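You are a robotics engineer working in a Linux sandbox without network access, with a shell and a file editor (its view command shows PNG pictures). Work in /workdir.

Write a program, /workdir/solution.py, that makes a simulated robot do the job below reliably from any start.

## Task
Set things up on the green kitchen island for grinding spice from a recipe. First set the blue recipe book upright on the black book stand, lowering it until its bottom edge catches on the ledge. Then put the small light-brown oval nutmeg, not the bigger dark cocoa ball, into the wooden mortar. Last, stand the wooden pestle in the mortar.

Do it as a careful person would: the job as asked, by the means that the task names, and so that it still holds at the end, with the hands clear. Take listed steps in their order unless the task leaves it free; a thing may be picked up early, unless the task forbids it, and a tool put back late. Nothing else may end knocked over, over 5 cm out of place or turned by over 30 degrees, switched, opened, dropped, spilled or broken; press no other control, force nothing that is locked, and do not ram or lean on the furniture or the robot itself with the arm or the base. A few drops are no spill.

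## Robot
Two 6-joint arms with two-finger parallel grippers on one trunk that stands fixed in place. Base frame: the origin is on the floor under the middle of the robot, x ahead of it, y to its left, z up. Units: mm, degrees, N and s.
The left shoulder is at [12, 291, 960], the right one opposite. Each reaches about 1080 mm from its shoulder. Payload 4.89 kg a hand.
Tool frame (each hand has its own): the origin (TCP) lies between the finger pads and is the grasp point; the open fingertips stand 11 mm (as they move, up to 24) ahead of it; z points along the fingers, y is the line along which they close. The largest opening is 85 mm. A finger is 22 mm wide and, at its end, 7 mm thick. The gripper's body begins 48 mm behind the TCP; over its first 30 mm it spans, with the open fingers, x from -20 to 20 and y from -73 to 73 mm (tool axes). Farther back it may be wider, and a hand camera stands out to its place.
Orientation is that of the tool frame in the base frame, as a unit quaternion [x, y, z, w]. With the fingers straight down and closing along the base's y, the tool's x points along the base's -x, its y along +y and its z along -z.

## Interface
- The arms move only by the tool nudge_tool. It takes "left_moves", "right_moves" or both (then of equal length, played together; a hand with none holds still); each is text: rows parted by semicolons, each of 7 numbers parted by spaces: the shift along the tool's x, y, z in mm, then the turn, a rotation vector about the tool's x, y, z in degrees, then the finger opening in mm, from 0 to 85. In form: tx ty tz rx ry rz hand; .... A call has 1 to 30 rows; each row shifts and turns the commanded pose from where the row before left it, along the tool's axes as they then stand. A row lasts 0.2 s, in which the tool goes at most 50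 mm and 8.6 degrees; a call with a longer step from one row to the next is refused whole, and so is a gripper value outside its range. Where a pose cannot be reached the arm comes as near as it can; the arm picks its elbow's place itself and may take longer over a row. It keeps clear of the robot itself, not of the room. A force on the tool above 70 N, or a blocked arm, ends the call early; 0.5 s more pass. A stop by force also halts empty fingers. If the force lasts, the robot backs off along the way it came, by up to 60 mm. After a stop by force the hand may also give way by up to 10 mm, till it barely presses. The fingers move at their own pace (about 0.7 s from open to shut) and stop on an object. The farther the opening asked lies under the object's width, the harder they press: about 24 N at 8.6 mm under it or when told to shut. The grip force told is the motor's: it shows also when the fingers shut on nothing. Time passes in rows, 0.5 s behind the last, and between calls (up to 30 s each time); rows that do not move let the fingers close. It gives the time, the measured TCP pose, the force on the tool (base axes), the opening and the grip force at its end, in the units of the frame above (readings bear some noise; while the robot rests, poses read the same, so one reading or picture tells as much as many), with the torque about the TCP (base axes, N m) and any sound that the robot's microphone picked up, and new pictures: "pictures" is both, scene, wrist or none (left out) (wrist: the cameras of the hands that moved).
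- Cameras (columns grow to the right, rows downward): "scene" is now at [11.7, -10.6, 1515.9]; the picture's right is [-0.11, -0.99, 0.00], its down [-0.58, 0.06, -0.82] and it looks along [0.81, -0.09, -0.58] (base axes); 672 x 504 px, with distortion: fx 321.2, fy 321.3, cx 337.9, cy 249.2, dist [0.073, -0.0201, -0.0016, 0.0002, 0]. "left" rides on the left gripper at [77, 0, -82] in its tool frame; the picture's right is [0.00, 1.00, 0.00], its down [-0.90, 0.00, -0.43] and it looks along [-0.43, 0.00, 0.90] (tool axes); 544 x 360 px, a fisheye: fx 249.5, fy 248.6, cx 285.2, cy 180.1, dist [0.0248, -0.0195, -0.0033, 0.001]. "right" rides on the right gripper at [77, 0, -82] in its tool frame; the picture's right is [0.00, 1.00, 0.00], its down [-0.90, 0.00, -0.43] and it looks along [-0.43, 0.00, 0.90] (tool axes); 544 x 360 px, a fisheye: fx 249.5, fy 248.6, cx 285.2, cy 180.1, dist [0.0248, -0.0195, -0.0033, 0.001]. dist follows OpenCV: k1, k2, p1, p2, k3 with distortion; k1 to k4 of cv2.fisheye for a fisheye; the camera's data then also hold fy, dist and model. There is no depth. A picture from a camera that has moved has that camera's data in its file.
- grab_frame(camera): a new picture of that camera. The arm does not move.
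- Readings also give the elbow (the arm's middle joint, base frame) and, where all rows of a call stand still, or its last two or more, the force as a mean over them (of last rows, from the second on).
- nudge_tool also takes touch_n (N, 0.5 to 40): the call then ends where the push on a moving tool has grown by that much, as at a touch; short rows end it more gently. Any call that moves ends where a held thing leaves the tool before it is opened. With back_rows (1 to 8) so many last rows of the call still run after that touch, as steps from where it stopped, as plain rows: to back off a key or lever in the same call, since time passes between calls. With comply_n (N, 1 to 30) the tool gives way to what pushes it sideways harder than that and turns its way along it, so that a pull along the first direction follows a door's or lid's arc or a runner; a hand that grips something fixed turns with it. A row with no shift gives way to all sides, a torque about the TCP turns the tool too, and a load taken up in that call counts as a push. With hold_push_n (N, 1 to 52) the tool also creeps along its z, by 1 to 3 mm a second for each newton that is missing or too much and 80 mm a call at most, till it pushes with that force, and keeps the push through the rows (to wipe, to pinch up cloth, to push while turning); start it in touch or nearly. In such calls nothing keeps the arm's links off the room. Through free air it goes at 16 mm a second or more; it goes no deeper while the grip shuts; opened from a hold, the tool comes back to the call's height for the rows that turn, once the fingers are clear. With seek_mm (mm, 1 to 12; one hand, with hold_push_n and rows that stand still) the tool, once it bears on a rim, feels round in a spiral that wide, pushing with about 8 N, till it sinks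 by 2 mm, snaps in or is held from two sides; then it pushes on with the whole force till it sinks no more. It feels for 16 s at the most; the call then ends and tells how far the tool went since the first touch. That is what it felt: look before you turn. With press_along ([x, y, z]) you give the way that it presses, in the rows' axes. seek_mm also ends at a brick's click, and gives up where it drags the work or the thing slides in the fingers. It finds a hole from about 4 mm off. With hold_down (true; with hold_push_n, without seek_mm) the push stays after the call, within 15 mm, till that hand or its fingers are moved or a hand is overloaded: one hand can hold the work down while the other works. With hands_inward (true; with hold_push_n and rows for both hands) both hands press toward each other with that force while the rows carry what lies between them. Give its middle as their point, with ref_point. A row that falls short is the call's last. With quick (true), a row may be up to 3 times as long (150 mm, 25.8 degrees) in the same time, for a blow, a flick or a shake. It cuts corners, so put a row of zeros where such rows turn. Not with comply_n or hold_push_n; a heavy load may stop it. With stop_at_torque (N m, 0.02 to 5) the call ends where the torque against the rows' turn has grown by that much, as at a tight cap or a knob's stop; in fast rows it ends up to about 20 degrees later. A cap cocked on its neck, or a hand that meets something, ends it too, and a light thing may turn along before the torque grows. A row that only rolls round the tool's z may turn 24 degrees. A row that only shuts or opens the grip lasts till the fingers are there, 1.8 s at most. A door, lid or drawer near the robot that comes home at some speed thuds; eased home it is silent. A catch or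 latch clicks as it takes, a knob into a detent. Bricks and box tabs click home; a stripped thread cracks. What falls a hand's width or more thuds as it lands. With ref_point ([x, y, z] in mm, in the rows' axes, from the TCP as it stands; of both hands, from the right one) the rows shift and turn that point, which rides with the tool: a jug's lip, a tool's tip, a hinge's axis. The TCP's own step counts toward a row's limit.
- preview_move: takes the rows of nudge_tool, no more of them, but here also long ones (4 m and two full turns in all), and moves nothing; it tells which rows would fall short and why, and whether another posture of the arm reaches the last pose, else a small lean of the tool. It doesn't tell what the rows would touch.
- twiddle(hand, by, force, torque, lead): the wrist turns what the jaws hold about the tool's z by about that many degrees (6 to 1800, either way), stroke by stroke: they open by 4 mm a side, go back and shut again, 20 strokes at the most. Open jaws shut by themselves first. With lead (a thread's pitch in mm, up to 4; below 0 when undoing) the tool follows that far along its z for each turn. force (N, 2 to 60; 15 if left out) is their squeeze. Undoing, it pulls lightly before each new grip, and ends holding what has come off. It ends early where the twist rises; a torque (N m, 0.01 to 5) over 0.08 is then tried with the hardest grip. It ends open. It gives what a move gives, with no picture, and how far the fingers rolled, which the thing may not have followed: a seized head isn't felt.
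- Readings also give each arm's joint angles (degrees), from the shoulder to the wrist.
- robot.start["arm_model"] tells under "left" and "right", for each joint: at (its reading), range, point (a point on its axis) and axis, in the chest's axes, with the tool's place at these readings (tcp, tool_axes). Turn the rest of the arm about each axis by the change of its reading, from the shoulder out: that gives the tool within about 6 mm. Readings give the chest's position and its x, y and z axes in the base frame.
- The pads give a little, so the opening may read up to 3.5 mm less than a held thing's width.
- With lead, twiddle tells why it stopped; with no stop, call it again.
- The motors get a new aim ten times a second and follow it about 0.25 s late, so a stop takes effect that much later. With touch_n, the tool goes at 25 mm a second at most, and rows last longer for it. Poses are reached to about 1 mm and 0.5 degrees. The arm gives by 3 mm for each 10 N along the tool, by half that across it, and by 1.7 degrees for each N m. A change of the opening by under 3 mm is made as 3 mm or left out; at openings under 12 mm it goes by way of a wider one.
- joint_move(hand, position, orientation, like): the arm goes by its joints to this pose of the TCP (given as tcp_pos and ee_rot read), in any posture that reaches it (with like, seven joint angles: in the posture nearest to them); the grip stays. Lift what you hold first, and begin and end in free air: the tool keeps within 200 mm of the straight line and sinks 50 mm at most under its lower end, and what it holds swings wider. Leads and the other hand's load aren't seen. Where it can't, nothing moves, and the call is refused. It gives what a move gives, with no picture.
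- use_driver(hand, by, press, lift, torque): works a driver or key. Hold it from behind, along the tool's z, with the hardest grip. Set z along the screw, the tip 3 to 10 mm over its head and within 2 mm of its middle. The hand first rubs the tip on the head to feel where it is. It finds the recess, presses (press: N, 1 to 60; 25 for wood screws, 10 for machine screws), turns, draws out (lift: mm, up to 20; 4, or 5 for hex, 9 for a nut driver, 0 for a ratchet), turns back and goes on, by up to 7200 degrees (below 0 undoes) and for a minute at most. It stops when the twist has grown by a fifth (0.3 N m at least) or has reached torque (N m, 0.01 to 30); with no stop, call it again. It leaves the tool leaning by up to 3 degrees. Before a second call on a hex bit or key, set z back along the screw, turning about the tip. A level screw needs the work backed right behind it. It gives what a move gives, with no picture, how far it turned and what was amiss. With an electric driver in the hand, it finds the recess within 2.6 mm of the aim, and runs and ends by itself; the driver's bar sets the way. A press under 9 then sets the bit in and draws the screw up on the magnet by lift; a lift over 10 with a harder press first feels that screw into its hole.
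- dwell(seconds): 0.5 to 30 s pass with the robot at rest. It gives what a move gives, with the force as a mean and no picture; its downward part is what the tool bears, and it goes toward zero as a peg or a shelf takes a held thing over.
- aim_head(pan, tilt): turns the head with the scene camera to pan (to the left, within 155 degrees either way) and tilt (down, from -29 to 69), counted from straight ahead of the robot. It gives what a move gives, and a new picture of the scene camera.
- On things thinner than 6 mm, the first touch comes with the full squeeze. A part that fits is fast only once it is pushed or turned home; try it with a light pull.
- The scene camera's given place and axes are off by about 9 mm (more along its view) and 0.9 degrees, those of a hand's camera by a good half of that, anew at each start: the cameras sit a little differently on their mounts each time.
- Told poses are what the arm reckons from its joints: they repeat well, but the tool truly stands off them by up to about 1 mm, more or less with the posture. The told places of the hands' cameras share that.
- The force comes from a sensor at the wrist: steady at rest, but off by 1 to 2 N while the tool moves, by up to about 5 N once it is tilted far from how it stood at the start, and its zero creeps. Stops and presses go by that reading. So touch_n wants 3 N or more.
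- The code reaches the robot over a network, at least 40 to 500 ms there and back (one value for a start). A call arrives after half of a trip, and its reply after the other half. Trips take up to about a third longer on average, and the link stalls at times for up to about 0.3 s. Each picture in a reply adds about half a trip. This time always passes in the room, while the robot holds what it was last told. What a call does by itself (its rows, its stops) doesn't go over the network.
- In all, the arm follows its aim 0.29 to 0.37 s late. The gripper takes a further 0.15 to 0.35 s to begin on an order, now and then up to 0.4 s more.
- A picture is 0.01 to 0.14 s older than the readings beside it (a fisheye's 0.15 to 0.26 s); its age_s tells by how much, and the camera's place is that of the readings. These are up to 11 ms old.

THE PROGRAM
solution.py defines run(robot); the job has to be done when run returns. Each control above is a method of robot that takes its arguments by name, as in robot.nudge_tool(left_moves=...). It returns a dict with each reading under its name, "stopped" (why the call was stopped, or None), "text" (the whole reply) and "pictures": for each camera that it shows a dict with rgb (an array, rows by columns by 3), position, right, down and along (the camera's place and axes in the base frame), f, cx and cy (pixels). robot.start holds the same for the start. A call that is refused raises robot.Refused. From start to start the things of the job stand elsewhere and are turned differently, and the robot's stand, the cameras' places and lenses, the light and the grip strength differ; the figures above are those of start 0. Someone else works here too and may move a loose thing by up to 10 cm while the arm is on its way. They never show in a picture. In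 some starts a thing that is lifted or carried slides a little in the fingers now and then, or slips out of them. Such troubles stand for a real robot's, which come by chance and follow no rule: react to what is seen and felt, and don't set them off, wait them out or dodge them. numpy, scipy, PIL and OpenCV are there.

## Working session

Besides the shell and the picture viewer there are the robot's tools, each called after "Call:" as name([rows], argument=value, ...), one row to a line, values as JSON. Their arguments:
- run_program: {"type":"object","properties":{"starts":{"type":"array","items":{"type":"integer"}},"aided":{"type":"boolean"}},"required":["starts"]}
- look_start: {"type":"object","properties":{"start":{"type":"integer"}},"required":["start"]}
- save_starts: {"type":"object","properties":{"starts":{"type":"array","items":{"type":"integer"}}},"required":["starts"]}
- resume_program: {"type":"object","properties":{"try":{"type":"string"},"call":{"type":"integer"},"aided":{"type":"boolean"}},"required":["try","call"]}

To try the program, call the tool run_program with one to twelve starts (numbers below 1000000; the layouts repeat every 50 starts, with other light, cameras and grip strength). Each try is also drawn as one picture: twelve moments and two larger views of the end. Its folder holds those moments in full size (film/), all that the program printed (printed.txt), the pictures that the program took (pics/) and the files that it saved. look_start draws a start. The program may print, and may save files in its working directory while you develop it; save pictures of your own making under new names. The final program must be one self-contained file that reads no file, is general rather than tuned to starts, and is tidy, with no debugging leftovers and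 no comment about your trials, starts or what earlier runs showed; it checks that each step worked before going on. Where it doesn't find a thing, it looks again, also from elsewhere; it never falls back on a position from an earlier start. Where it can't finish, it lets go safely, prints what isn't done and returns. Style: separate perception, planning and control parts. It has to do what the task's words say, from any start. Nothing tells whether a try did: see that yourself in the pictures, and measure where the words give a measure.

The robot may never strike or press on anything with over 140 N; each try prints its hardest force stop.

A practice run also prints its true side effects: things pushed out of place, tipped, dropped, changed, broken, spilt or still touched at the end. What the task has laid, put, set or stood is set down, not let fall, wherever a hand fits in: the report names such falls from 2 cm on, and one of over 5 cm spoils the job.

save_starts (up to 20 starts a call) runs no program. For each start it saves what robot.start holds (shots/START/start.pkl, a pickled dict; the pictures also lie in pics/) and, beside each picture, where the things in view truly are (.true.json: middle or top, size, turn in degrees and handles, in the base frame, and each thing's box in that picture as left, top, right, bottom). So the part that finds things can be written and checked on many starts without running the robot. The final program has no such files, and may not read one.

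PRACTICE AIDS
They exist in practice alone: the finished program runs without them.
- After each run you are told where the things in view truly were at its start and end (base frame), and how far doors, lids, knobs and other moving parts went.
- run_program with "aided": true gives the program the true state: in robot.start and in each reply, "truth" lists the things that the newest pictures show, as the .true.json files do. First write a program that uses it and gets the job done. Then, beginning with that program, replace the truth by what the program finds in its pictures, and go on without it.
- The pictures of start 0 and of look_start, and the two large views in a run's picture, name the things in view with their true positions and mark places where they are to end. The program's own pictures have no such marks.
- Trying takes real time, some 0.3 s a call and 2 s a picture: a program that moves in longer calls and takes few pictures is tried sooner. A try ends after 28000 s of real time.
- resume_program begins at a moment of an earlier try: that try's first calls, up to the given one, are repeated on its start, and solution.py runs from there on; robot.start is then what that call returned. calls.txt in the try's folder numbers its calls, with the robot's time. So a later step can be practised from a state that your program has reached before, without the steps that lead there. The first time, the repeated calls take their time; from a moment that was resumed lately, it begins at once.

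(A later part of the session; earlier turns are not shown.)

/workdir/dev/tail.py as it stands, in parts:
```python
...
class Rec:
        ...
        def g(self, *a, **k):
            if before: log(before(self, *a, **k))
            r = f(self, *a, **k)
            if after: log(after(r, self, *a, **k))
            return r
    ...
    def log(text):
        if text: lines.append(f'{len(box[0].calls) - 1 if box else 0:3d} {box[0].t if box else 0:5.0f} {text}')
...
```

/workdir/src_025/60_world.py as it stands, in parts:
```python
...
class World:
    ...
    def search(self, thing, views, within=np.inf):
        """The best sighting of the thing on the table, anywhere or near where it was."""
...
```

Call:
run_program(starts=[218,222,224,225,226,228,229,231,232,233,235,266], aided=true)

```text
start 218: the program ran to its end; ended at 681 s after 252 calls; force stops 0; side effects: island nutmeg broken; picture: runs/029_start218/film.png
truly, at the start (base frame, mm): recipe book middle [588.0, -340.0, 1048.0], turned -90.0 degrees; book stand middle [762.0, -61.0, 1041.0], turned 73.0 degrees; nutmeg middle [462.0, 269.0, 950.0], turned 180.0 degrees; wooden mortar middle [704.0, 219.0, 993.0], turned 38.0 degrees; pestle middle [759.0, 414.0, 961.0], turned -180.0 degrees
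truly, at the end (base frame, mm): recipe book middle [761.0, -54.0, 1059.0], turned 73.0 degrees; book stand middle [762.0, -60.0, 1041.0], turned 73.0 degrees; nutmeg middle [697.0, 201.0, 990.0], turned -144.0 degrees; wooden mortar middle [704.0, 219.0, 993.0], turned 38.0 degrees; pestle middle [720.0, 235.0, 1075.0], turned -9.0 degrees; soup pot middle [530.0, -340.0, 1020.0], turned 90.0 degrees; lid middle [710.0, 520.0, 1052.0], turned -100.0 degrees; cocoa ball middle [520.0, 280.0, 956.0], turned 90.0 degrees
66 Trying again: the nutmeg slipped out of the fingers.
79 Trying again: the fingers did not get hold of the nutmeg.
92 Trying again: the fingers did not get hold of the nutmeg.
105 Trying again: the fingers did not get hold of the nutmeg.
120 Trying again: the fingers did not get hold of the nutmeg.
133 Trying again: the fingers did not get hold of the nutmeg.
145 Trying again: the fingers did not get hold of the nutmeg.
157 Trying again: the fingers did not get hold of the nutmeg.
169 Trying again: the fingers did not get hold of the nutmeg.
183 Trying again: the fingers did not get hold of the nutmeg.
197 Trying again: the fingers did not get hold of the nutmeg.
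t681 calls253 real1118 cpu84 mem414

start 222: the program ran to its end; ended at 337 s after 118 calls; force stops 0; side effects: none; picture: runs/029_start222/film.png
truly, at the start (base frame, mm): recipe book middle [638.0, -390.0, 1048.0], turned -90.0 degrees; book stand middle [866.0, -38.0, 1041.0], turned 103.0 degrees; nutmeg middle [502.0, 42.0, 950.0], turned 142.0 degrees; wooden mortar middle [769.0, 207.0, 993.0], turned -132.0 degrees; pestle middle [809.0, 363.0, 961.0], turned -180.0 degrees
truly, at the end (base frame, mm): recipe book middle [811.0, 23.0, 1060.0], turned 102.0 degrees; book stand middle [814.0, 25.0, 1041.0], turned 102.0 degrees; nutmeg middle [784.0, 227.0, 989.0], turned -128.0 degrees; wooden mortar middle [769.0, 207.0, 993.0], turned -132.0 degrees; pestle middle [768.0, 185.0, 1075.0], turned -175.0 degrees; soup pot middle [580.0, -390.0, 1020.0], turned 90.0 degrees
truly, parts that move: left island drawer slides from 0 (shut) to 343 (open) mm: 0 at the start, 0 to 0 on the way, 0 at the end
89 Trying again: the pestle slipped out of the fingers.
t337 calls119 real681 cpu46 mem384

start 224: the program ran to its end; ended at 293 s after 104 calls; force stops 0; side effects: none; picture: runs/029_start224/film.png
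truly, at the start (base frame, mm): recipe book middle [638.0, -390.0, 1048.0], turned -90.0 degrees; book stand middle [852.0, -102.0, 1041.0], turned -46.0 degrees; nutmeg middle [477.0, 32.0, 950.0], turned -54.0 degrees; wooden mortar middle [758.0, 113.0, 993.0], turned -27.0 degrees; pestle middle [809.0, 363.0, 961.0], turned -180.0 degrees
truly, at the end (base frame, mm): recipe book middle [852.0, -99.0, 1059.0], turned -46.0 degrees; book stand middle [852.0, -102.0, 1041.0], turned -46.0 degrees; nutmeg middle [736.0, 111.0, 990.0], turned 173.0 degrees; wooden mortar middle [758.0, 113.0, 993.0], turned -27.0 degrees; pestle middle [775.0, 105.0, 1075.0], turned -77.0 degrees; soup pot middle [580.0, -390.0, 1020.0], turned 90.0 degrees
truly, parts that move: left island drawer slides from 0 (shut) to 343 (open) mm: 0 at the start, 0 to 0 on the way, 0 at the end
t293 calls105 real602 cpu57 mem386

start 225: the program ran to its end; ended at 371 s after 117 calls; force stops 0; side effects: none; picture: runs/029_start225/film.png
truly, at the start (base frame, mm): recipe book middle [588.0, -290.0, 1048.0], turned -90.0 degrees; book stand middle [824.0, -26.0, 1041.0], turned 3.0 degrees; nutmeg middle [424.0, 197.0, 950.0], turned 61.0 degrees; wooden mortar middle [707.0, 273.0, 993.0], turned 32.0 degrees; pestle middle [759.0, 463.0, 961.0], turned -180.0 degrees; soup pot middle [530.0, -290.0, 1020.0], turned 90.0 degrees
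truly, at the end (base frame, mm): recipe book middle [822.0, -22.0, 1060.0], turned 3.0 degrees; book stand middle [824.0, -25.0, 1041.0], turned 3.0 degrees; nutmeg middle [679.0, 266.0, 990.0], turned 33.0 degrees; wooden mortar middle [707.0, 273.0, 993.0], turned 32.0 degrees; pestle middle [714.0, 294.0, 1075.0], turned -12.0 degrees; soup pot middle [530.0, -290.0, 1020.0], turned 90.0 degrees; cocoa ball middle [520.0, 330.0, 956.0], turned 90.0 degrees; lid middle [710.0, 570.0, 1052.0], turned -100.0 degrees
truly, parts that move: left island drawer slides from 0 (shut) to 343 (open) mm: 0 at the start, 0 to 0 on the way, 0 at the end
34 Trying again: there is no free way for the arm.
54 Trying again: no hand can take the recipe book where it lies.
t371 calls118 real722 cpu59 mem419

start 226: the program ran to its end; ended at 271 s after 103 calls; force stops 0; side effects: none; picture: runs/029_start226/film.png
truly, at the start (base frame, mm): recipe book middle [588.0, -340.0, 1048.0], turned -90.0 degrees; book stand middle [741.0, -66.0, 1041.0], turned 180.0 degrees; nutmeg middle [453.0, 68.0, 950.0], turned 151.0 degrees; wooden mortar middle [719.0, 110.0, 993.0], turned 173.0 degrees; pestle middle [759.0, 413.0, 961.0], turned -180.0 degrees; soup pot middle [530.0, -340.0, 1020.0], turned 90.0 degrees
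truly, at the end (base frame, mm): recipe book middle [741.0, -72.0, 1061.0], turned 180.0 degrees; book stand middle [741.0, -67.0, 1041.0], turned 180.0 degrees; nutmeg middle [746.0, 110.0, 990.0], turned -167.0 degrees; wooden mortar middle [719.0, 110.0, 993.0], turned 173.0 degrees; pestle middle [697.0, 114.0, 1075.0], turned 125.0 degrees; soup pot middle [530.0, -340.0, 1020.0], turned 90.0 degrees; lid middle [710.0, 520.0, 1052.0], turned -100.0 degrees; cocoa ball middle [520.0, 280.0, 956.0], turned 90.0 degrees
truly, parts that move: left island drawer slides from 0 (shut) to 343 (open) mm: 0 at the start, 0 to 0 on the way, 0 at the end
t271 calls104 real572 cpu47 mem434

start 228: the program ran to its end; ended at 304 s after 110 calls; force stops 0; side effects: none; picture: runs/029_start228/film.png
truly, at the start (base frame, mm): recipe book middle [588.0, -390.0, 1048.0], turned -90.0 degrees; book stand middle [764.0, -95.0, 1041.0], turned -28.0 degrees; nutmeg middle [467.0, 8.0, 950.0], turned 162.0 degrees; wooden mortar middle [721.0, 95.0, 993.0], turned 98.0 degrees; pestle middle [759.0, 364.0, 961.0], turned -180.0 degrees; cocoa ball middle [520.0, 230.0, 956.0], turned 90.0 degrees
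truly, at the end (base frame, mm): recipe book middle [764.0, -89.0, 1060.0], turned -28.0 degrees; book stand middle [765.0, -94.0, 1041.0], turned -28.0 degrees; wooden mortar middle [721.0, 95.0, 993.0], turned 97.0 degrees; pestle middle [715.0, 115.0, 1075.0], turned 50.0 degrees; soup pot middle [530.0, -390.0, 1020.0], turned 90.0 degrees; lid middle [710.0, 470.0, 1052.0], turned -100.0 degrees
truly, parts that move: left island drawer slides from 0 (shut) to 343 (open) mm: 0 at the start, 0 to 0 on the way, 0 at the end
t304 calls111 real642 cpu59 mem378

start 229: the program ran to its end; ended at 343 s after 126 calls; force stops 0; side effects: none; picture: runs/029_start229/film.png
truly, at the start (base frame, mm): recipe book middle [588.0, -340.0, 1048.0], turned -90.0 degrees; book stand middle [791.0, -1.0, 1041.0], turned 50.0 degrees; nutmeg middle [619.0, 98.0, 950.0], turned 23.0 degrees; wooden mortar middle [662.0, 244.0, 993.0], turned -143.0 degrees; pestle middle [759.0, 414.0, 961.0], turned -180.0 degrees
truly, at the end (base frame, mm): recipe book middle [788.0, 3.0, 1060.0], turned 50.0 degrees; book stand middle [791.0, 0.0, 1041.0], turned 50.0 degrees; nutmeg middle [686.0, 256.0, 990.0], turned 42.0 degrees; wooden mortar middle [662.0, 244.0, 993.0], turned -143.0 degrees; pestle middle [647.0, 229.0, 1075.0], turned 170.0 degrees; soup pot middle [530.0, -340.0, 1020.0], turned 90.0 degrees; lid middle [710.0, 520.0, 1052.0], turned -100.0 degrees; cocoa ball middle [520.0, 280.0, 956.0], turned 90.0 degrees
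truly, parts that move: left island drawer slides from 0 (shut) to 343 (open) mm: 0 at the start, 0 to 0 on the way, 0 at the end
51 Trying again: no hand can take the recipe book where it lies.
95 Trying again: the pestle slipped out of the fingers.
t343 calls127 real694 cpu65 mem442

start 231: the program ran to its end; ended at 311 s after 115 calls; force stops 0; side effects: none; picture: runs/029_start231/film.png
truly, at the start (base frame, mm): recipe book middle [588.0, -290.0, 1048.0], turned -90.0 degrees; book stand middle [821.0, 46.0, 1041.0], turned 171.0 degrees; nutmeg middle [414.0, 46.0, 950.0], turned -68.0 degrees; wooden mortar middle [665.0, 294.0, 993.0], turned -43.0 degrees; pestle middle [759.0, 463.0, 961.0], turned -180.0 degrees
truly, at the end (base frame, mm): recipe book middle [820.0, 41.0, 1060.0], turned 171.0 degrees; book stand middle [821.0, 45.0, 1041.0], turned 171.0 degrees; nutmeg middle [646.0, 308.0, 989.0], turned -12.0 degrees; wooden mortar middle [665.0, 294.0, 993.0], turned -43.0 degrees; pestle middle [685.0, 286.0, 1075.0], turned -88.0 degrees; soup pot middle [530.0, -290.0, 1020.0], turned 90.0 degrees; cocoa ball middle [520.0, 330.0, 956.0], turned 90.0 degrees; lid middle [710.0, 570.0, 1052.0], turned -100.0 degrees
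truly, parts that move: left island drawer slides from 0 (shut) to 343 (open) mm: 0 at the start, 0 to 0 on the way, 0 at the end
48 Trying again: the recipe book did not come down on the book stand as it should.
t310 calls116 real663 cpu46 mem376

start 232: the program ran to its end; ended at 323 s after 106 calls; force stops 0; side effects: none; picture: runs/029_start232/film.png
truly, at the start (base frame, mm): recipe book middle [638.0, -340.0, 1048.0], turned -90.0 degrees; book stand middle [808.0, -13.0, 1041.0], turned 35.0 degrees; nutmeg middle [678.0, 170.0, 950.0], turned -125.0 degrees; wooden mortar middle [780.0, 200.0, 993.0], turned 90.0 degrees; pestle middle [809.0, 414.0, 961.0], turned -180.0 degrees
truly, at the end (base frame, mm): recipe book middle [805.0, -12.0, 1059.0], turned 35.0 degrees; book stand middle [808.0, -12.0, 1041.0], turned 35.0 degrees; nutmeg middle [784.0, 170.0, 990.0], turned 46.0 degrees; wooden mortar middle [780.0, 200.0, 993.0], turned 90.0 degrees; pestle middle [777.0, 222.0, 1075.0], turned 43.0 degrees; soup pot middle [580.0, -340.0, 1020.0], turned 90.0 degrees
truly, parts that move: left island drawer slides from 0 (shut) to 343 (open) mm: 0 at the start, 0 to 0 on the way, 0 at the end
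t322 calls107 real628 cpu48 mem399

start 233: the program ran to its end; ended at 280 s after 103 calls; force stops 0; side effects: none; picture: runs/029_start233/film.png
truly, at the start (base frame, mm): recipe book middle [638.0, -340.0, 1048.0], turned -90.0 degrees; book stand middle [862.0, -2.0, 1041.0], turned -100.0 degrees; nutmeg middle [522.0, 115.0, 950.0], turned 16.0 degrees; wooden mortar middle [771.0, 262.0, 993.0], turned -100.0 degrees; pestle middle [809.0, 413.0, 961.0], turned -180.0 degrees
truly, at the end (base frame, mm): recipe book middle [866.0, -8.0, 1060.0], turned -101.0 degrees; book stand middle [863.0, -2.0, 1041.0], turned -101.0 degrees; nutmeg middle [772.0, 287.0, 989.0], turned 86.0 degrees; wooden mortar middle [771.0, 262.0, 993.0], turned -100.0 degrees; pestle middle [777.0, 240.0, 1075.0], turned -144.0 degrees; soup pot middle [580.0, -340.0, 1020.0], turned 90.0 degrees
truly, parts that move: left island drawer slides from 0 (shut) to 343 (open) mm: 0 at the start, 0 to 0 on the way, 0 at the end
t280 calls104 real592 cpu41 mem367

start 235: the program ran to its end; ended at 339 s after 114 calls; force stops 0; side effects: none; picture: runs/029_start235/film.png
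truly, at the start (base frame, mm): recipe book middle [638.0, -290.0, 1048.0], turned -90.0 degrees; book stand middle [851.0, 36.0, 1041.0], turned -1.0 degrees; nutmeg middle [663.0, -2.0, 950.0], turned 29.0 degrees; wooden mortar middle [741.0, 309.0, 993.0], turned 45.0 degrees; pestle middle [809.0, 463.0, 961.0], turned -180.0 degrees
truly, at the end (base frame, mm): recipe book middle [849.0, 38.0, 1059.0], turned -1.0 degrees; book stand middle [851.0, 36.0, 1041.0], turned -1.0 degrees; wooden mortar middle [741.0, 309.0, 993.0], turned 45.0 degrees; pestle middle [744.0, 330.0, 1075.0], turned 1.0 degrees; soup pot middle [580.0, -290.0, 1020.0], turned 90.0 degrees; cocoa ball middle [570.0, 330.0, 956.0], turned 90.0 degrees
truly, parts that move: left island drawer slides from 0 (shut) to 343 (open) mm: 0 at the start, 0 to 0 on the way, 0 at the end
t339 calls115 real705 cpu55 mem413

start 266: the program ran to its end; ended at 486 s after 151 calls; force stops 0; side effects: none; picture: runs/029_start266/film.png
truly, at the start (base frame, mm): recipe book middle [688.0, -340.0, 1048.0], turned -90.0 degrees; book stand middle [1010.0, -56.0, 1041.0], turned 93.0 degrees; nutmeg middle [499.0, 164.0, 950.0], turned 107.0 degrees; wooden mortar middle [801.0, -4.0, 993.0], turned -143.0 degrees; pestle middle [859.0, 414.0, 961.0], turned -180.0 degrees
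truly, at the end (base frame, mm): recipe book middle [1007.0, -39.0, 1059.0], turned 93.0 degrees; book stand middle [1010.0, -56.0, 1041.0], turned 93.0 degrees; wooden mortar middle [801.0, -4.0, 993.0], turned -143.0 degrees; pestle middle [784.0, -18.0, 1075.0], turned 170.0 degrees; soup pot middle [630.0, -340.0, 1020.0], turned 90.0 degrees
truly, parts that move: left island drawer slides from 0 (shut) to 343 (open) mm: 0 at the start, 0 to 0 on the way, 0 at the end
59 Trying again: there is no free way for the arm.
120 Trying again: the pestle slipped out of the fingers.
t486 calls152 real973 cpu78 mem332
```

```bash
cd /workdir; cat runs/029_start218/log.txt | awk '$1+0>=53 && $1+0<=108' | cut -c1-175; cat runs/029_start218/log.txt | awk '$1+0>=196 && $1+0<=216' | cut -c1-175
```

```text
 54   153   locate recipe book v2 True [0.37/148 s0.68/201 0.68/201 0.00/0] err[ 3 -2  1] true[ 761  -54 1059] yaw73.0 tilt7 up27
 54   153 PICK_UP nutmeg
 54   153   grasp left cost18 gap46 so90 at[16  0  0] z[-1.  0.  0.] phi-90 s-1
 55   160     l 1 [ 619   54 1144] g46.0/46.5 0.0N F[-1.7, -2.0, 4.0] 
 56   165     l 20 [ 461  271 1057] g46.0/46.5 0.0N F[0.7, -0.3, 0.2] 
 57   171     r 24 [ 552  175 1087] g25.0/25.2 0.1N F[1.8, -0.7, -1.5] 
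 59   171   locate nutmeg v2 True [0.74/78] err[1 1 0] true[462 269 950] yaw180.0 tilt0 up90 pep5/11.1
 60   179     l 30T [463 270 978] g46.0/46.5 0.1N F[-0.1, 0.2, 0.2] 
 61   181     l 3T [462 270 966] g46.0/46.5 0.1N F[-0.1, -0.3, 0.6] 
 62   182     l 1 [462 270 966] g24.0/24.5 0.1N F[0.2, 0.6, 0.3] 
 63   184     l 1 [462 270 967] g20.5/20.5 0.1N F[-0.3, 0.8, 0.3] 
 64   187     l 1 [462 270 967] g17.5/20.5 0.0N F[0.0, 0.6, 0.3] stopped in row 1 (left hand): the held thing left the tool; the commanded pose is now the measured one
 65   192     l 21 [ 437  280 1081] g17.5/17.5 0.0N F[0.1, 0.0, -0.5] 
 66   195 PRINT Trying again: the nutmeg slipped out of the fingers.
 68   195   locate nutmeg v2 True [0.68/80] err[1 0 0] true[462 270 950] yaw-179.0 tilt0 up90 pep5/8.9
 68   195 PICK_UP nutmeg
 68   195   grasp left cost17 gap46 so90 at[16  0  0] z[-1.  0.  0.] phi-90 s-1
 69   199     l 1 [ 437  280 1080] g46.0/45.5 0.1N F[0.2, 0.0, -0.7] 
 70   201     l 5 [ 462  269 1056] g46.0/45.5 0.1N F[0.3, -0.2, 0.0] 
 71   204     r 5 [ 554  175 1088] g25.0/25.2 0.1N F[2.4, 0.1, -1.9] 
 73   204   locate nutmeg v2 True [0.72/79] err[1 0 0] true[462 270 950] yaw-179.0 tilt0 up90 pep5/7.1
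 74   211     l 26T [462 270 966] g46.0/45.5 0.1N F[0.5, 0.7, 0.5] 
 75   213     l 1 [462 270 966] g24.0/23.5 0.1N F[0.9, 0.9, 0.4] 
 76   214     l 1 [462 270 966] g20.5/20.8 0.0N F[0.5, 0.8, 0.6] 
 77   216     l 1 [462 270 966] g17.5/17.5 0.1N F[0.8, 0.7, 0.6] 
 78   218     l 1 [462 270 966] g46.0/46.8 0.0N F[0.8, 0.9, 0.5] 
 79   222     l 14 [ 462  270 1056] g46.0/46.8 0.1N F[0.5, 0.4, -0.4] 
 79   222 PRINT Trying again: the fingers did not get hold of the nutmeg.
 81   222   locate nutmeg v2 True [0.74/79] err[1 0 0] true[462 270 950] yaw-179.0 tilt0 up90 pep5/5.7
 81   222 PICK_UP nutmeg
 81   222   grasp left cost26 gap46 so90 at[17  0  5] z[-0.97 -0.   -0.26] phi-75 s-1
 82   227     l 7 [ 490  271 1054] g46.0/46.8 0.1N F[-0.7, 0.4, 0.2] 
 83   233     r 18 [ 341  150 1036] g25.0/25.2 0.1N F[2.5, -1.9, 0.8] 
 85   233   locate nutmeg v2 True [0.60/72 s0.61/72] err[0 1 0] true[462 270 950] yaw-179.0 tilt0 up90 pep5/4.5
 86   242     l 30T [ 478  273 1013] g46.0/46.8 0.0N F[-0.5, 0.1, 0.4] 
 87   245     l 12T [467 272 968] g46.0/46.8 0.1N F[0.2, -0.6, 0.4] 
 88   247     l 1 [467 272 968] g24.0/23.5 0.0N F[0.2, -0.3, 0.6] 
 89   248     l 1 [467 272 968] g20.5/20.8 0.0N F[0.3, -0.5, 0.5] 
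 90   250     l 1 [467 272 968] g17.5/18.0 1.4N F[0.2, -0.5, 0.4] 
 91   252     l 1 [467 272 968] g46.0/46.0 0.0N F[0.1, -0.5, 0.3] 
 92   256     l 14 [ 490  276 1054] g46.0/46.0 0.0N F[-0.6, -0.5, -0.6] 
 92   256 PRINT Trying again: the fingers did not get hold of the nutmeg.
 94   256   locate nutmeg v2 True [0.61/72 s0.62/72 0.00/0] err[0 1 0] true[462 270 950] yaw-178.0 tilt0 up90 pep5/3.6
 94   256 PICK_UP nutmeg
 94   256   grasp left cost29 gap46 so90 at[17  0 -5] z[-0.97  0.    0.26] phi-105 s-1
 95   262     l 9 [ 434  262 1055] g46.0/46.0 0.1N F[1.5, 0.4, 0.3] 
 96   269     r 24 [ 514  172 1105] g25.0/25.2 0.0N F[1.5, -0.4, -1.8] 
 98   269   locate nutmeg v2 True [0.72/83] err[0 0 0] true[462 270 950] yaw-178.0 tilt0 up90 pep5/2.9
 99   277     l 30T [ 439  269 1032] g46.0/46.0 0.1N F[-0.2, 0.5, 0.7] 
100   282     l 17T [458 270 967] g46.0/46.0 0.0N F[0.5, 0.6, 0.1] 
101   283     l 1 [458 270 967] g24.0/24.0 0.1N F[0.4, 0.8, 0.5] 
102   285     l 1 [458 270 967] g20.5/20.8 0.0N F[0.3, 0.7, 0.3] 
103   287     l 1 [458 270 967] g17.5/18.0 0.0N F[0.4, 1.0, 0.4] 
104   289     l 1 [458 270 967] g46.0/46.0 0.0N F[0.4, 0.7, 0.3] 
105   293     l 14 [ 434  270 1054] g46.0/46.0 0.0N F[0.3, 0.0, -0.2] 
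105   293 PRINT Trying again: the fingers did not get hold of the nutmeg.
107   293   locate nutmeg v2 True [0.74/81] err[0 1 0] true[462 270 950] yaw-178.0 tilt0 up90 pep5/2.3
107   293 PICK_UP nutmeg
107   293   grasp left cost37 gap46 so90 at[16  0  0] z[-1.  0.  0.] phi-90 s-1
108   303     r 30 [ 401 -451 1347] g25.0/25.2 0.1N F[0.9, 0.6, 0.4] 
196   526     l 1 [472 273 968] g46.0/45.5 0.1N F[-0.4, -0.1, 0.2] 
197   530     l 14 [ 516  277 1046] g46.0/45.5 0.1N F[-0.9, 0.6, -0.9] 
197   530 PRINT Trying again: the fingers did not get hold of the nutmeg.
199   530   locate nutmeg v2 True [0.73/69] err[1 1 0] true[461 271 950] yaw-176.0 tilt0 up90 pep5/0.1
199   530 PICK_UP nutmeg
199   530   grasp left cost66 gap46 so90 at[17  0  5] z[-0.97 -0.   -0.26] phi-75 s-1
200   536     l 7 [ 489  275 1054] g46.0/45.5 0.0N F[0.2, 0.3, -0.3] 
201   540     r 12 [ 418  143 1084] g25.0/25.2 0.2N F[3.4, -1.0, -0.1] 
203   540   locate nutmeg v2 True [0.70/70] err[1 1 0] true[461 271 950] yaw-176.0 tilt0 up90 pep5/0.1
204   548     l 30T [472 275 994] g46.0/45.5 0.0N F[0.1, -0.2, 0.1] 
205   551     l 7T [466 273 968] g46.0/45.5 0.0N F[-0.1, 0.5, -0.3] 
206   552     l 1 [466 273 968] g24.0/23.5 0.0N F[-0.2, 0.5, -0.4] 
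207   554     l 1 [466 273 968] g20.5/20.8 0.1N F[0.1, 0.6, -0.4] 
208   556     l 1 [466 273 968] g17.5/18.5 0.9N F[0.1, 0.5, -0.3] 
209   561     l 21 [ 441  282 1082] g17.5/18.5 0.6N F[0.7, -0.3, -0.4] 
209   561 SET_DOWN nutmeg
209   561   goal at[-18 -10  51] up96
210   564     l 10 [ 585  254 1120] g17.5/18.5 1.0N F[-0.8, -0.4, -0.3] 
211   572     r 30 [ 681  -14 1304] g25.0/25.2 0.1N F[2.9, -1.0, -0.8] 
212   574     r 2 [ 680  -14 1306] g25.0/25.2 0.0N F[2.8, -1.2, -0.8] 
214   574   locate mortar v2 True [0.81/147] err[0 1 0] true[704 219 993] yaw38.0 tilt0 up0 pep30/0.9
214   574   goal at[-11 -18  51] up96
215   578     l 12 [ 701  216 1107] g17.5/18.5 1.2N F[-1.5, -0.8, 1.8] 
```

```bash
cd /workdir/runs; python - <<'PY'
import glob,re
for f in sorted(glob.glob('0[12]*/log.txt')):
    if int(f[:3])<14: continue
    out=[];on=False;after=0
    for l in open(f):
        if 'PICK_UP' in l: on='nutmeg' in l; after=0
        if 'SET_DOWN' in l and 'nutmeg' not in l: on=False
        m=re.search(r' [lr] (\d+T?) \[.*\] g([\d.]+)/([\d.]+) ([\d.]+)N',l)
        if on and m and float(m[2])<25:
            if m[1]=='1': out.append(f'{m[2]}/{m[3]}/{m[4]}'+('!' if 'left the' in l else ''))
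            elif after==0: out.append(f'lift {m[3]}/{m[4]}'+('!' if 'left the' in l else '')); after=1
    print(f[:12].replace('_start',' ').strip('/lo'),' '.join(o for o in out if not o.startswith('24.0') or float(o.split('/')[2].strip('!'))>1)[:130])
PY
```

```text
014 0 
014 10 
014 5 
015 1 20.5/20.5/0.7 17.5/20.0/4.6 lift 20.0/5.3
015 15 20.5/20.4/0.0 17.5/19.1/7.1 lift 19.1/7.4
015 3 20.5/20.7/0.1 17.5/20.1/5.8 lift 20.1/6.4
015 4 20.5/20.4/0.0 17.5/19.6/4.1 lift 19.6/4.6
015 6 20.5/20.8/0.3 17.5/20.1/9.5 lift 20.1/9.9
015 7 20.5/20.8/0.5 17.5/20.0/6.0 lift 20.0/6.4 20.5/20.4/0.5 17.5/19.6/6.1 lift 19.6/6.4
016 0 20.5/20.5/0.1 17.5/20.0/4.1 lift 20.0/4.3
016 10 20.5/20.5/0.1 17.5/19.2/4.4 lift 19.2/4.6
016 11 20.5/20.4/0.3 17.5/19.6/9.4 lift 19.6/9.8
016 12 20.5/20.7/0.2 17.5/19.9/8.0 lift 19.6/4.9
016 13 20.5/20.8/0.1 17.5/19.6/8.7 lift 19.6/8.6
016 14 20.5/20.8/1.1 17.5/20.0/7.1 lift 20.0/7.3
016 17 20.5/20.8/0.1 17.5/19.9/6.3 lift 19.9/5.6
016 18 20.5/20.4/0.0 17.5/19.5/3.6 lift 19.5/3.9
016 2 20.5/20.5/0.1 17.5/19.6/8.2 lift 19.6/7.8
016 5 20.5/20.4/0.0 17.5/19.2/5.0 lift 19.2/4.8
016 8 20.5/20.3/0.0 17.5/19.7/7.4 lift 19.7/7.8
016 9 20.5/20.8/0.0 17.5/19.9/5.0 lift 19.9/5.3
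017 16 20.5/20.4/0.0 17.5/19.7/5.6 lift 19.7/6.0
017 19 20.5/20.5/0.1 17.5/19.2/8.8 lift 19.2/8.7
017 20 20.5/20.4/0.7 17.5/20.0/4.9 lift 20.0/5.2
017 22 20.5/20.8/0.5 17.5/19.8/6.3 lift 19.8/5.7
017 23 20.5/20.8/1.0 17.5/19.8/8.3 lift 19.8/8.4
017 24 20.5/20.8/0.3 17.5/20.0/5.8 lift 20.0/6.0
017 25 20.5/20.8/0.4 17.5/19.9/9.7 lift 19.9/9.8
017 26 20.5/20.4/0.6 17.5/19.6/6.9 lift 19.6/6.9
017 27 20.5/20.3/0.1 17.5/19.5/5.5 lift 19.5/5.9
017 28 20.5/20.4/0.4 17.5/19.5/5.7 lift 19.5/5.8
017 29 20.5/20.3/0.1 17.5/19.6/8.1 lift 19.6/7.2
018 15 20.5/20.4/0.1 17.5/19.5/9.9 lift 19.5/9.8
018 21 20.5/20.5/0.2 17.5/20.1/4.4 lift 20.1/4.1
018 30 20.5/20.3/0.3 17.5/20.0/5.7 lift 20.0/4.5
018 31 20.5/20.8/0.4 17.5/19.6/8.7 lift 19.6/8.9
018 32 20.5/20.8/0.2 17.5/20.0/7.3 lift 20.0/6.7
018 33 20.5/21.2/0.3 17.5/20.4/7.7 lift 20.4/7.7
018 34 20.5/20.4/0.1 17.5/19.6/7.7 lift 19.6/7.2
018 35 20.5/20.5/0.0 17.5/19.1/3.9 lift 19.1/3.9
018 36 20.5/20.3/0.1 17.5/19.7/4.7 lift 19.7/5.8
018 37 20.5/20.5/0.0 17.5/19.7/5.5 lift 19.7/5.2
018 38 20.5/20.4/0.5 17.5/19.2/9.2 lift 19.2/8.0
018 39 20.5/20.3/0.2 17.5/19.5/8.2 lift 19.5/9.0
019 51 20.5/20.4/0.2 17.5/19.6/8.0 lift 19.6/8.1
019 53 20.5/20.5/0.1 17.5/19.5/5.3 lift 19.5/5.2
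019 55 20.5/20.4/0.5 17.5/20.0/6.9 lift 20.0/6.9
019 57 20.5/20.8/0.6 17.5/20.0/7.1 lift 20.0/7.5
019 60 20.5/20.4/0.0 17.5/19.6/5.7 lift 19.3/5.7
019 64 20.5/20.8/0.4 17.5/19.9/6.7 lift 19.9/6.3
019 68 20.5/20.5/0.1 17.5/19.7/4.4 lift 19.7/4.5
019 70 20.5/20.9/0.1 17.5/19.9/6.5 lift 19.9/6.5
019 73 20.5/20.7/0.7 17.5/20.0/8.4 lift 20.0/8.1
019 83 20.5/21.2/1.2 17.5/20.4/7.6 lift 20.4/8.1
019 85 20.5/20.3/0.2 17.5/19.5/8.3 lift 19.5/8.1
019 88 20.5/20.5/0.1 17.5/19.6/4.3 lift 19.6/4.3
020 52 20.5/20.8/0.7 17.5/20.0/6.6 lift 20.0/6.4
020 55 20.5/20.8/1.0 17.5/20.0/6.8 lift 20.0/7.0
020 56 20.5/20.4/0.2 17.5/19.6/5.2 lift 19.6/5.2
020 58 20.5/20.4/0.0 17.5/19.2/4.5 lift 19.2/4.0
020 62 20.5/20.8/0.6 17.5/19.8/7.6 lift 19.8/7.5
020 64 20.5/20.4/0.5 17.5/19.9/5.7 lift 19.9/5.4
020 66 
020 69 20.5/20.7/0.9 17.5/20.0/6.1 lift 20.0/5.6
020 76 20.5/20.4/0.2 17.5/19.6/4.0 lift 19.6/3.6
020 81 
020 86 
020 88 20.5/20.5/0.2 17.5/20.0/5.3 lift 20.0/5.1
021 16 20.5/20.9/1.0 17.5/19.9/9.9 lift 19.7/8.2
021 36 20.5/20.3/0.2 17.5/20.0/5.9 lift 20.0/6.2
021 50 20.5/20.4/0.1 17.5/19.6/3.4 lift 19.6/3.6
021 61 20.5/20.4/0.0 17.5/19.6/4.9 lift 19.6/5.3
021 65 20.5/20.8/0.6 17.5/19.8/4.4 lift 19.8/5.1
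021 66 20.5/20.6/1.0 17.5/19.9/9.4 lift 19.9/9.2
021 81 20.5/20.7/1.3 17.5/20.5/6.3 lift 20.0/6.5
021 86 20.5/20.5/0.1 17.5/19.5/5.4 lift 19.5/4.6
022 101 
022 103 20.5/20.4/0.3 17.5/19.6/8.5 lift 19.6/8.6 20.5/20.7/0.1 17.5/19.9/5.1 lift 19.9/5.4
022 104 
022 107 
022 109 
022 114 20.5/20.5/0.1 17.5/19.2/5.9 lift 19.2/5.4
022 120 
022 124 20.5/20.4/0.5 17.5/19.6/8.1 lift 19.6/8.1 20.5/20.7/0.1 17.5/19.9/5.6 lift 19.9/4.9
023 101 20.5/20.8/0.9 17.5/19.9/9.7 lift 19.9/10.1 20.5/20.8/0.0 17.5/19.5/5.0 lift 19.5/6.4
023 104 20.5/20.4/0.0 17.5/19.6/6.3 lift 19.6/6.0 20.5/20.8/0.7 17.5/20.0/6.9 lift 20.0/6.1
023 107 20.5/20.9/0.6 17.5/20.2/8.0 lift 20.2/8.2 20.5/20.5/0.8 17.5/19.4/9.0 lift 19.4/8.1
023 109 20.5/20.9/0.8 17.5/19.9/9.5 lift 19.9/9.1 20.5/20.4/0.6 17.5/19.7/7.7 lift 19.7/7.5
023 111 20.5/20.3/0.3 17.5/19.9/6.1 lift 19.9/6.2 20.5/20.3/0.2 17.5/19.6/5.7 lift 19.6/6.3
023 120 20.5/20.3/0.2 17.5/19.5/4.6 lift 19.5/4.7 20.5/20.3/0.4 17.5/19.9/5.5 lift 19.9/5.4
023 131 20.5/20.4/0.0 17.5/19.6/3.9 lift 19.6/3.8 20.5/20.7/0.1 17.5/19.9/3.8 lift 19.9/3.1
023 136 20.5/20.4/0.0 17.5/19.6/4.6 lift 19.6/4.6 20.5/21.1/1.9 17.5/20.4/9.2 lift 20.4/9.5
024 153 20.5/20.9/0.9 17.5/20.0/5.9 lift 20.0/5.5 20.5/20.3/0.1 17.5/19.6/4.6 lift 19.6/5.3
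024 156 20.5/20.3/0.1 17.5/19.5/5.8 lift 19.5/6.0 20.5/20.8/0.0 17.5/20.0/4.9 lift 20.0/5.9
024 162 20.5/20.4/0.5 17.5/20.0/6.4 lift 20.0/5.9 20.5/20.8/0.0 17.5/20.0/4.2 lift 20.0/3.8
024 169 20.5/20.7/0.9 17.5/20.1/8.5 lift 20.1/8.2 20.5/20.7/0.7 17.5/20.1/8.7 lift 20.1/8.8
024 173 20.5/20.8/0.8 17.5/20.1/6.2 lift 20.1/6.0 20.5/20.1/0.0 17.5/19.1/4.8 lift 19.1/5.7
024 178 20.5/20.5/0.1 17.5/19.6/8.2 lift 19.6/7.8 20.5/20.9/0.0 17.5/19.6/8.2 lift 19.6/8.3
026 200 20.5/20.4/0.1 17.5/19.2/4.9 lift 19.2/4.4
026 202 
027 202 20.5/20.4/1.0 17.5/19.6/9.4 lift 19.6/9.4
027 203 20.5/20.4/0.0 17.5/19.2/5.0 lift 19.2/5.4
027 207 20.5/20.7/0.4 17.5/19.5/9.1 lift 19.5/9.8
027 209 20.5/20.8/0.0 17.5/19.9/4.7 lift 19.6/4.0
027 210 20.5/20.4/0.2 17.5/19.7/6.2 lift 19.7/5.7
028 200 20.5/20.4/0.0 17.5/19.2/4.6 lift 19.2/4.7
028 201 20.5/20.8/0.8 17.5/20.0/8.2 lift 20.0/8.9
028 204 20.5/20.5/0.1 17.5/19.6/7.5 lift 19.6/7.1
028 206 20.5/20.5/0.1 17.5/19.4/4.8 lift 19.4/5.7
028 211 20.5/20.9/1.4 17.5/19.9/6.4 lift 19.9/6.1
028 212 20.5/20.5/0.4 17.5/20.0/6.6 lift 20.0/6.8
028 214 20.5/20.8/0.3 17.5/20.0/5.0 lift 20.0/5.4
028 215 20.5/20.8/0.5 17.5/20.0/7.2 lift 19.6/6.1
028 217 20.5/20.5/0.0 17.5/19.6/5.4 lift 19.6/5.5
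028 218 20.5/20.5/0.1 17.5/24.5/0.8! lift 18.5/3.2! 20.5/20.8/0.1 17.5/18.5/1.5 lift 18.5/1.3
028 220 20.5/20.4/0.0 17.5/19.7/4.6 lift 19.7/4.0
028 221 20.5/20.4/0.1 17.5/19.2/5.9 lift 19.2/5.5
029 218 20.5/20.5/0.1 17.5/20.5/0.0! lift 17.5/0.0 20.5/20.8/0.0 17.5/17.5/0.1 20.5/20.8/0.0 17.5/18.0/1.4 20.5/20.8/0.0 17.5/18.0/0.0 20.
029 222 20.5/20.3/0.0 17.5/19.6/5.8 lift 19.6/5.7
029 224 20.5/20.5/0.0 17.5/19.4/5.3 lift 19.1/5.3
029 225 20.5/20.4/0.7 17.5/19.7/9.1 lift 19.7/9.0
029 226 20.5/20.5/0.0 17.5/19.2/5.1 lift 19.2/5.4
029 228 20.5/20.4/0.0 17.5/19.7/6.1 lift 19.7/6.4
029 229 20.5/20.3/0.6 17.5/19.6/8.2 lift 19.6/8.3
029 231 20.5/20.5/0.1 17.5/19.2/5.9 lift 19.2/6.0
029 232 20.5/20.4/0.0 17.5/19.2/7.8 lift 19.2/6.9
029 233 20.5/20.9/0.6 17.5/20.0/9.8 lift 20.0/10.2
029 235 20.5/20.4/0.1 17.5/20.0/5.1 lift 20.0/5.5
029 266 20.5/20.3/0.2 17.5/19.9/4.8 lift 19.9/4.1
```

```bash
cd /workdir; sed -n 1,400p runs/028_start218/log.txt | awk '$1+0>=89 && $1+0<=108' | cut -c1-175; cat > solution.py <<'PY'
def run(robot):
    def n(g,rows=1,**k):
        r=robot.nudge_tool(left_moves=';'.join([f'0 0 0 0 0 0 {g}']*rows),**k)
        print(g,r['t'],r['left_finger_gap'],r['left_grip_force'],r['left_wrist_force'],r['stopped'],[(t['centre'],t['size'],t['yaw'],t['tilt']) for t in r.get('truth') or [] if t['name']=='nutmeg'])
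        return r
    n(24,pictures='wrist'); n(20.5,pictures='wrist'); r=n(17.5,pictures='wrist'); print(r['text'][:900])
    for _ in range(3):
        r=robot.dwell(seconds=0.5); print(r['t'],r['left_finger_gap'],r['left_grip_force'])
    n(17.5,pictures='wrist')
PY
```

```text
 89   229   locate nutmeg v2 True [0.73/79] err[0 2 0] true[462 269 950] yaw180.0 tilt0 up90 pep7/10.1
 90   236     l 25T [462 270 967] g46.0/46.5 0.1N F[0.3, 0.2, 0.2] 
 91   238     l 1 [462 270 967] g24.0/24.5 0.1N F[0.4, 0.0, 0.4] 
 92   240     l 1 [462 270 967] g20.5/20.5 0.1N F[0.6, 0.4, 0.7] 
 93   242     l 1 [462 270 966] g17.5/24.5 0.8N F[0.4, 0.0, 0.3] stopped in row 1 (left hand): the held thing left the tool; the commanded pose is now the measured one
 94   243     l 21 [462 270 968] g17.5/18.5 3.2N F[0.2, 0.0, 0.2] stopped in row 1 (left hand): the held thing left the tool; the commanded pose is now the measured one
 95   246 PRINT Trying again: the nutmeg slipped out of the fingers.
 97   246   locate nutmeg v2 True [0.45/32 s0.46/32 0.00/0] err[ 2  0 -1] true[462 270 951] yaw-180.0 tilt0 up90 pep7/8.0
 97   246 PICK_UP nutmeg
 97   246   grasp left cost17 gap46 so90 at[16  0  0] z[-1.  0.  0.] phi-90 s-1
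 98   251     l 1 [462 270 968] g46.0/46.0 0.0N F[0.3, -0.1, 0.2] 
 99   253     l 7 [ 464  271 1056] g46.0/46.0 0.0N F[0.6, 0.6, -0.6] 
100   256     r 5 [ 555  175 1087] g25.0/25.2 0.1N F[2.0, 0.2, -2.2] 
102   256   locate nutmeg v2 True [0.79/78] err[1 0 0] true[462 270 950] yaw-177.0 tilt0 up90 pep7/6.4
103   264     l 30T [462 270 974] g46.0/45.5 0.1N F[0.3, 0.4, 0.1] 
104   265     l 2T [463 270 965] g46.0/45.5 0.1N F[0.6, 0.0, 0.5] 
105   267     l 1 [463 270 966] g24.0/23.5 0.0N F[0.5, 0.0, 0.8] 
106   269     l 1 [463 270 966] g20.5/20.8 0.1N F[0.3, 0.1, 0.7] 
107   270     l 1 [463 270 966] g17.5/18.5 1.5N F[0.7, 0.0, 0.6] 
108   276     l 21 [ 437  279 1080] g17.5/18.5 1.3N F[-0.2, 0.2, 0.0] 
108   276 SET_DOWN nutmeg
108   276   goal at[-10 -18  51] up102
```

Call:
resume_program(try="029_start218", call=61, aided=true)

```text
start 218: the program ran to its end; ended at 193 s after 7 calls; force stops 0; side effects: island nutmeg broken; picture: runs/030_start218/film.png
truly, at the start (base frame, mm): recipe book middle [588.0, -340.0, 1048.0], turned -90.0 degrees; book stand middle [762.0, -61.0, 1041.0], turned 73.0 degrees; nutmeg middle [462.0, 269.0, 950.0], turned 180.0 degrees; wooden mortar middle [704.0, 219.0, 993.0], turned 38.0 degrees; pestle middle [759.0, 414.0, 961.0], turned -180.0 degrees
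truly, at the end (base frame, mm): recipe book middle [761.0, -54.0, 1059.0], turned 73.0 degrees; book stand middle [762.0, -60.0, 1041.0], turned 73.0 degrees; nutmeg middle [462.0, 270.0, 950.0], turned -179.0 degrees; wooden mortar middle [704.0, 219.0, 993.0], turned 38.0 degrees; pestle middle [759.0, 414.0, 961.0], turned -180.0 degrees; cocoa ball middle [520.0, 280.0, 956.0], turned 90.0 degrees; red peas storage jar middle [710.0, 520.0, 999.0], turned -100.0 degrees; lid middle [710.0, 520.0, 1052.0], turned -100.0 degrees
24 182.5 24.5 0.0 [0.0, 0.4, 0.6] None [([462.0, 269.0, 950.0], [29.0, 20.0, 21.0], 180.0, 0)]
20.5 184.5 20.5 0.0 [0.2, 0.6, 0.4] None [([462.0, 270.0, 950.0], [29.0, 20.0, 21.0], -179.0, 0)]
17.5 187.0 19.2 0.0 [0.1, 0.7, 0.3] stopped in row 1 (left hand): the held thing left the tool; the commanded pose is now the measured one [([462.0, 270.0, 950.0], [29.0, 20.0, 21.0], -179.0, 0)]
t: 187.0
left_tcp_pos: [462.3, 269.8, 966.7]
left_ee_rot: [-0.015, 1.0, 0.004, 0.002]
left_wrist_force: [0.1, 0.7, 0.3]
left_mean force: [0.12, 0.61, 0.48]
left_torque: [-0.09, 0.01, 0.02]
left_finger_gap: 19.2
left_grip_force: 0.0
left_joint angles: [2.5, -5.8, 0.0, 122.2, 116.5, 90.4, 4.2]
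left_elbow: [16.9, 414.8, 1383.0]
right_tcp_pos: [552.0, 175.0, 1087.0]
right_ee_rot: [0.893, -0.215, -0.339, -0.206]
right_wrist_force: [2.1, -0.2, -1.8]
right_mean force: [2.11, -0.48, -1.64]
right_torque: [0.14, 0.33, 0.21]
right_finger_gap: 25.2
right_grip_force: 0.2
right_joint angles: [27.4, 40.7, 0.0, 49.0, 71.8, 46.2, -132.8]
right_elbow: [303.2, -286.0, 1282.2]
left joints allow a turn about the tool's z of: [180.0, -170.0]
chest position: [-0.2, 0.0, 960.0]
chest axes: [[1.0, 0.0, 0.0], [0.0, 1.0, 0.0], [0.0, 0.0, 1.0]]
head pan, tilt: [-0.6, 40.4]
stopped in row 1 (left hand): the held thi
188.5 17.5 0.1
189.8 17.5 0.0
191.1 17.5 0.0
17.5 192.3 17.5 0.0 [0.1, 0.8, 0.5] None [([462.0, 270.0, 950.0], [29.0, 20.0, 21.0], -179.0, 0)]
```

```bash
cd /workdir; ls runs/030_start218/pics; grep -m2 "g0.00" runs/029_start218/log.txt | cut -c1-120; grep -h -m1 "g0.00" runs/02[789]*/log.txt | awk '{print $(NF-3)}' | tr '\n' ' '; python - <<'PY'
import cv2,glob,numpy as np
F=sorted(glob.glob('/workdir/runs/030_start218/pics/*_left.png'))[-4:]
ims=[cv2.resize((255*(cv2.imread(f)[150:330,195:375]/255)**.7).astype(np.uint8),None,fx=2.4,fy=2.4,interpolation=cv2.INTER_CUBIC) for f in F]
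cv2.imwrite('/workdir/view/a.png',np.hstack(ims))
PY
```

```text
083_left.json
083_left.png
084_left.json
084_left.png
085_left.json
085_left.png
090_left.json
090_left.png
 33    97     r 1 [ 629 -339 1121] g0.00/16.0 44.2N F[0.8, 1.2, -0.6] 
 34   104     r 30 [ 592 -345 1289] g0.00/16.0 44.0N F[0.1, 0.8, -4.9] 
44.1N 34.3N 41.6N 20.0N 22.7N 29.8N 36.2N 26.6N 37.3N 38.8N 41.4N 28.7N 25.7N 28.9N 43.6N 26.8N 38.6N 44.2N 36.5N 24.8N 36.8N 27.0N 43.0N 37.5N 41.1N 39.8N 44.4N 30.9N 25.2N 
```

View /workdir/view/a.png

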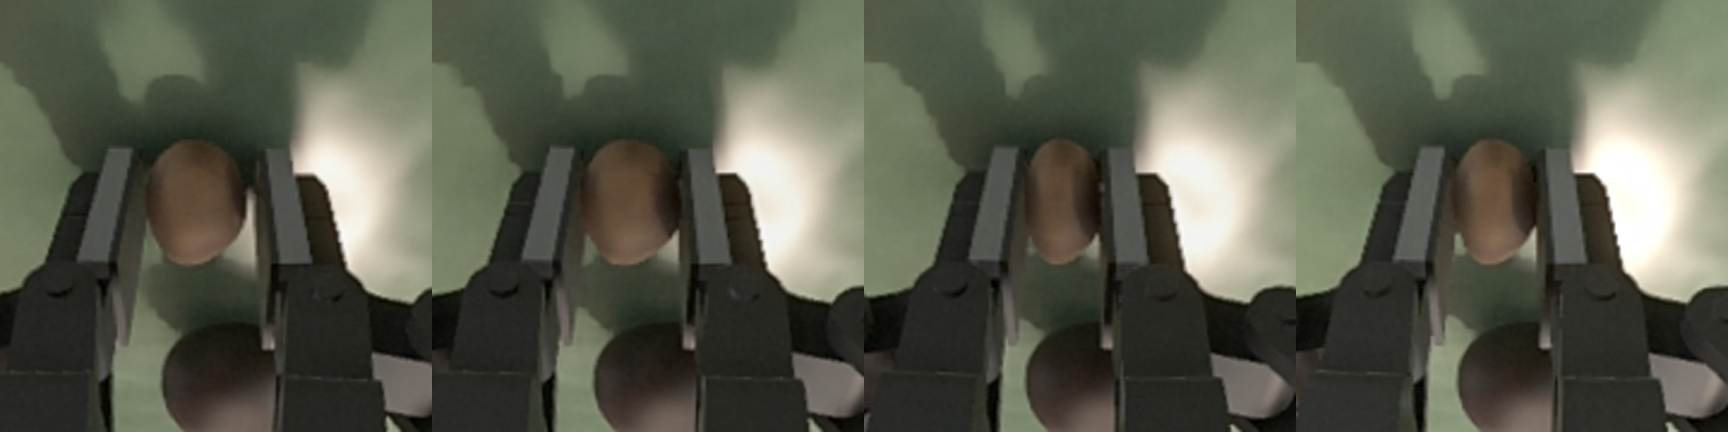

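```bash
cd /workdir; cat > solution.py <<'PY'
def run(robot):
    def n(g,rows=1,**k):
        r=robot.nudge_tool(left_moves=';'.join([f'0 0 0 0 0 0 {g}']*rows),**k)
        return f"{g}:{r['left_finger_gap']}/{r['left_grip_force']}{'!' if r['stopped'] else ''}"
    print(n(24))
    for g in (20.4,19.8,19.2,18.6,18.0,19.2,17.7,19.2,17.4,19.2,17.1,19.2):
        print(n(g),n(g+3.8))
PY
```

```text
(no output)
```

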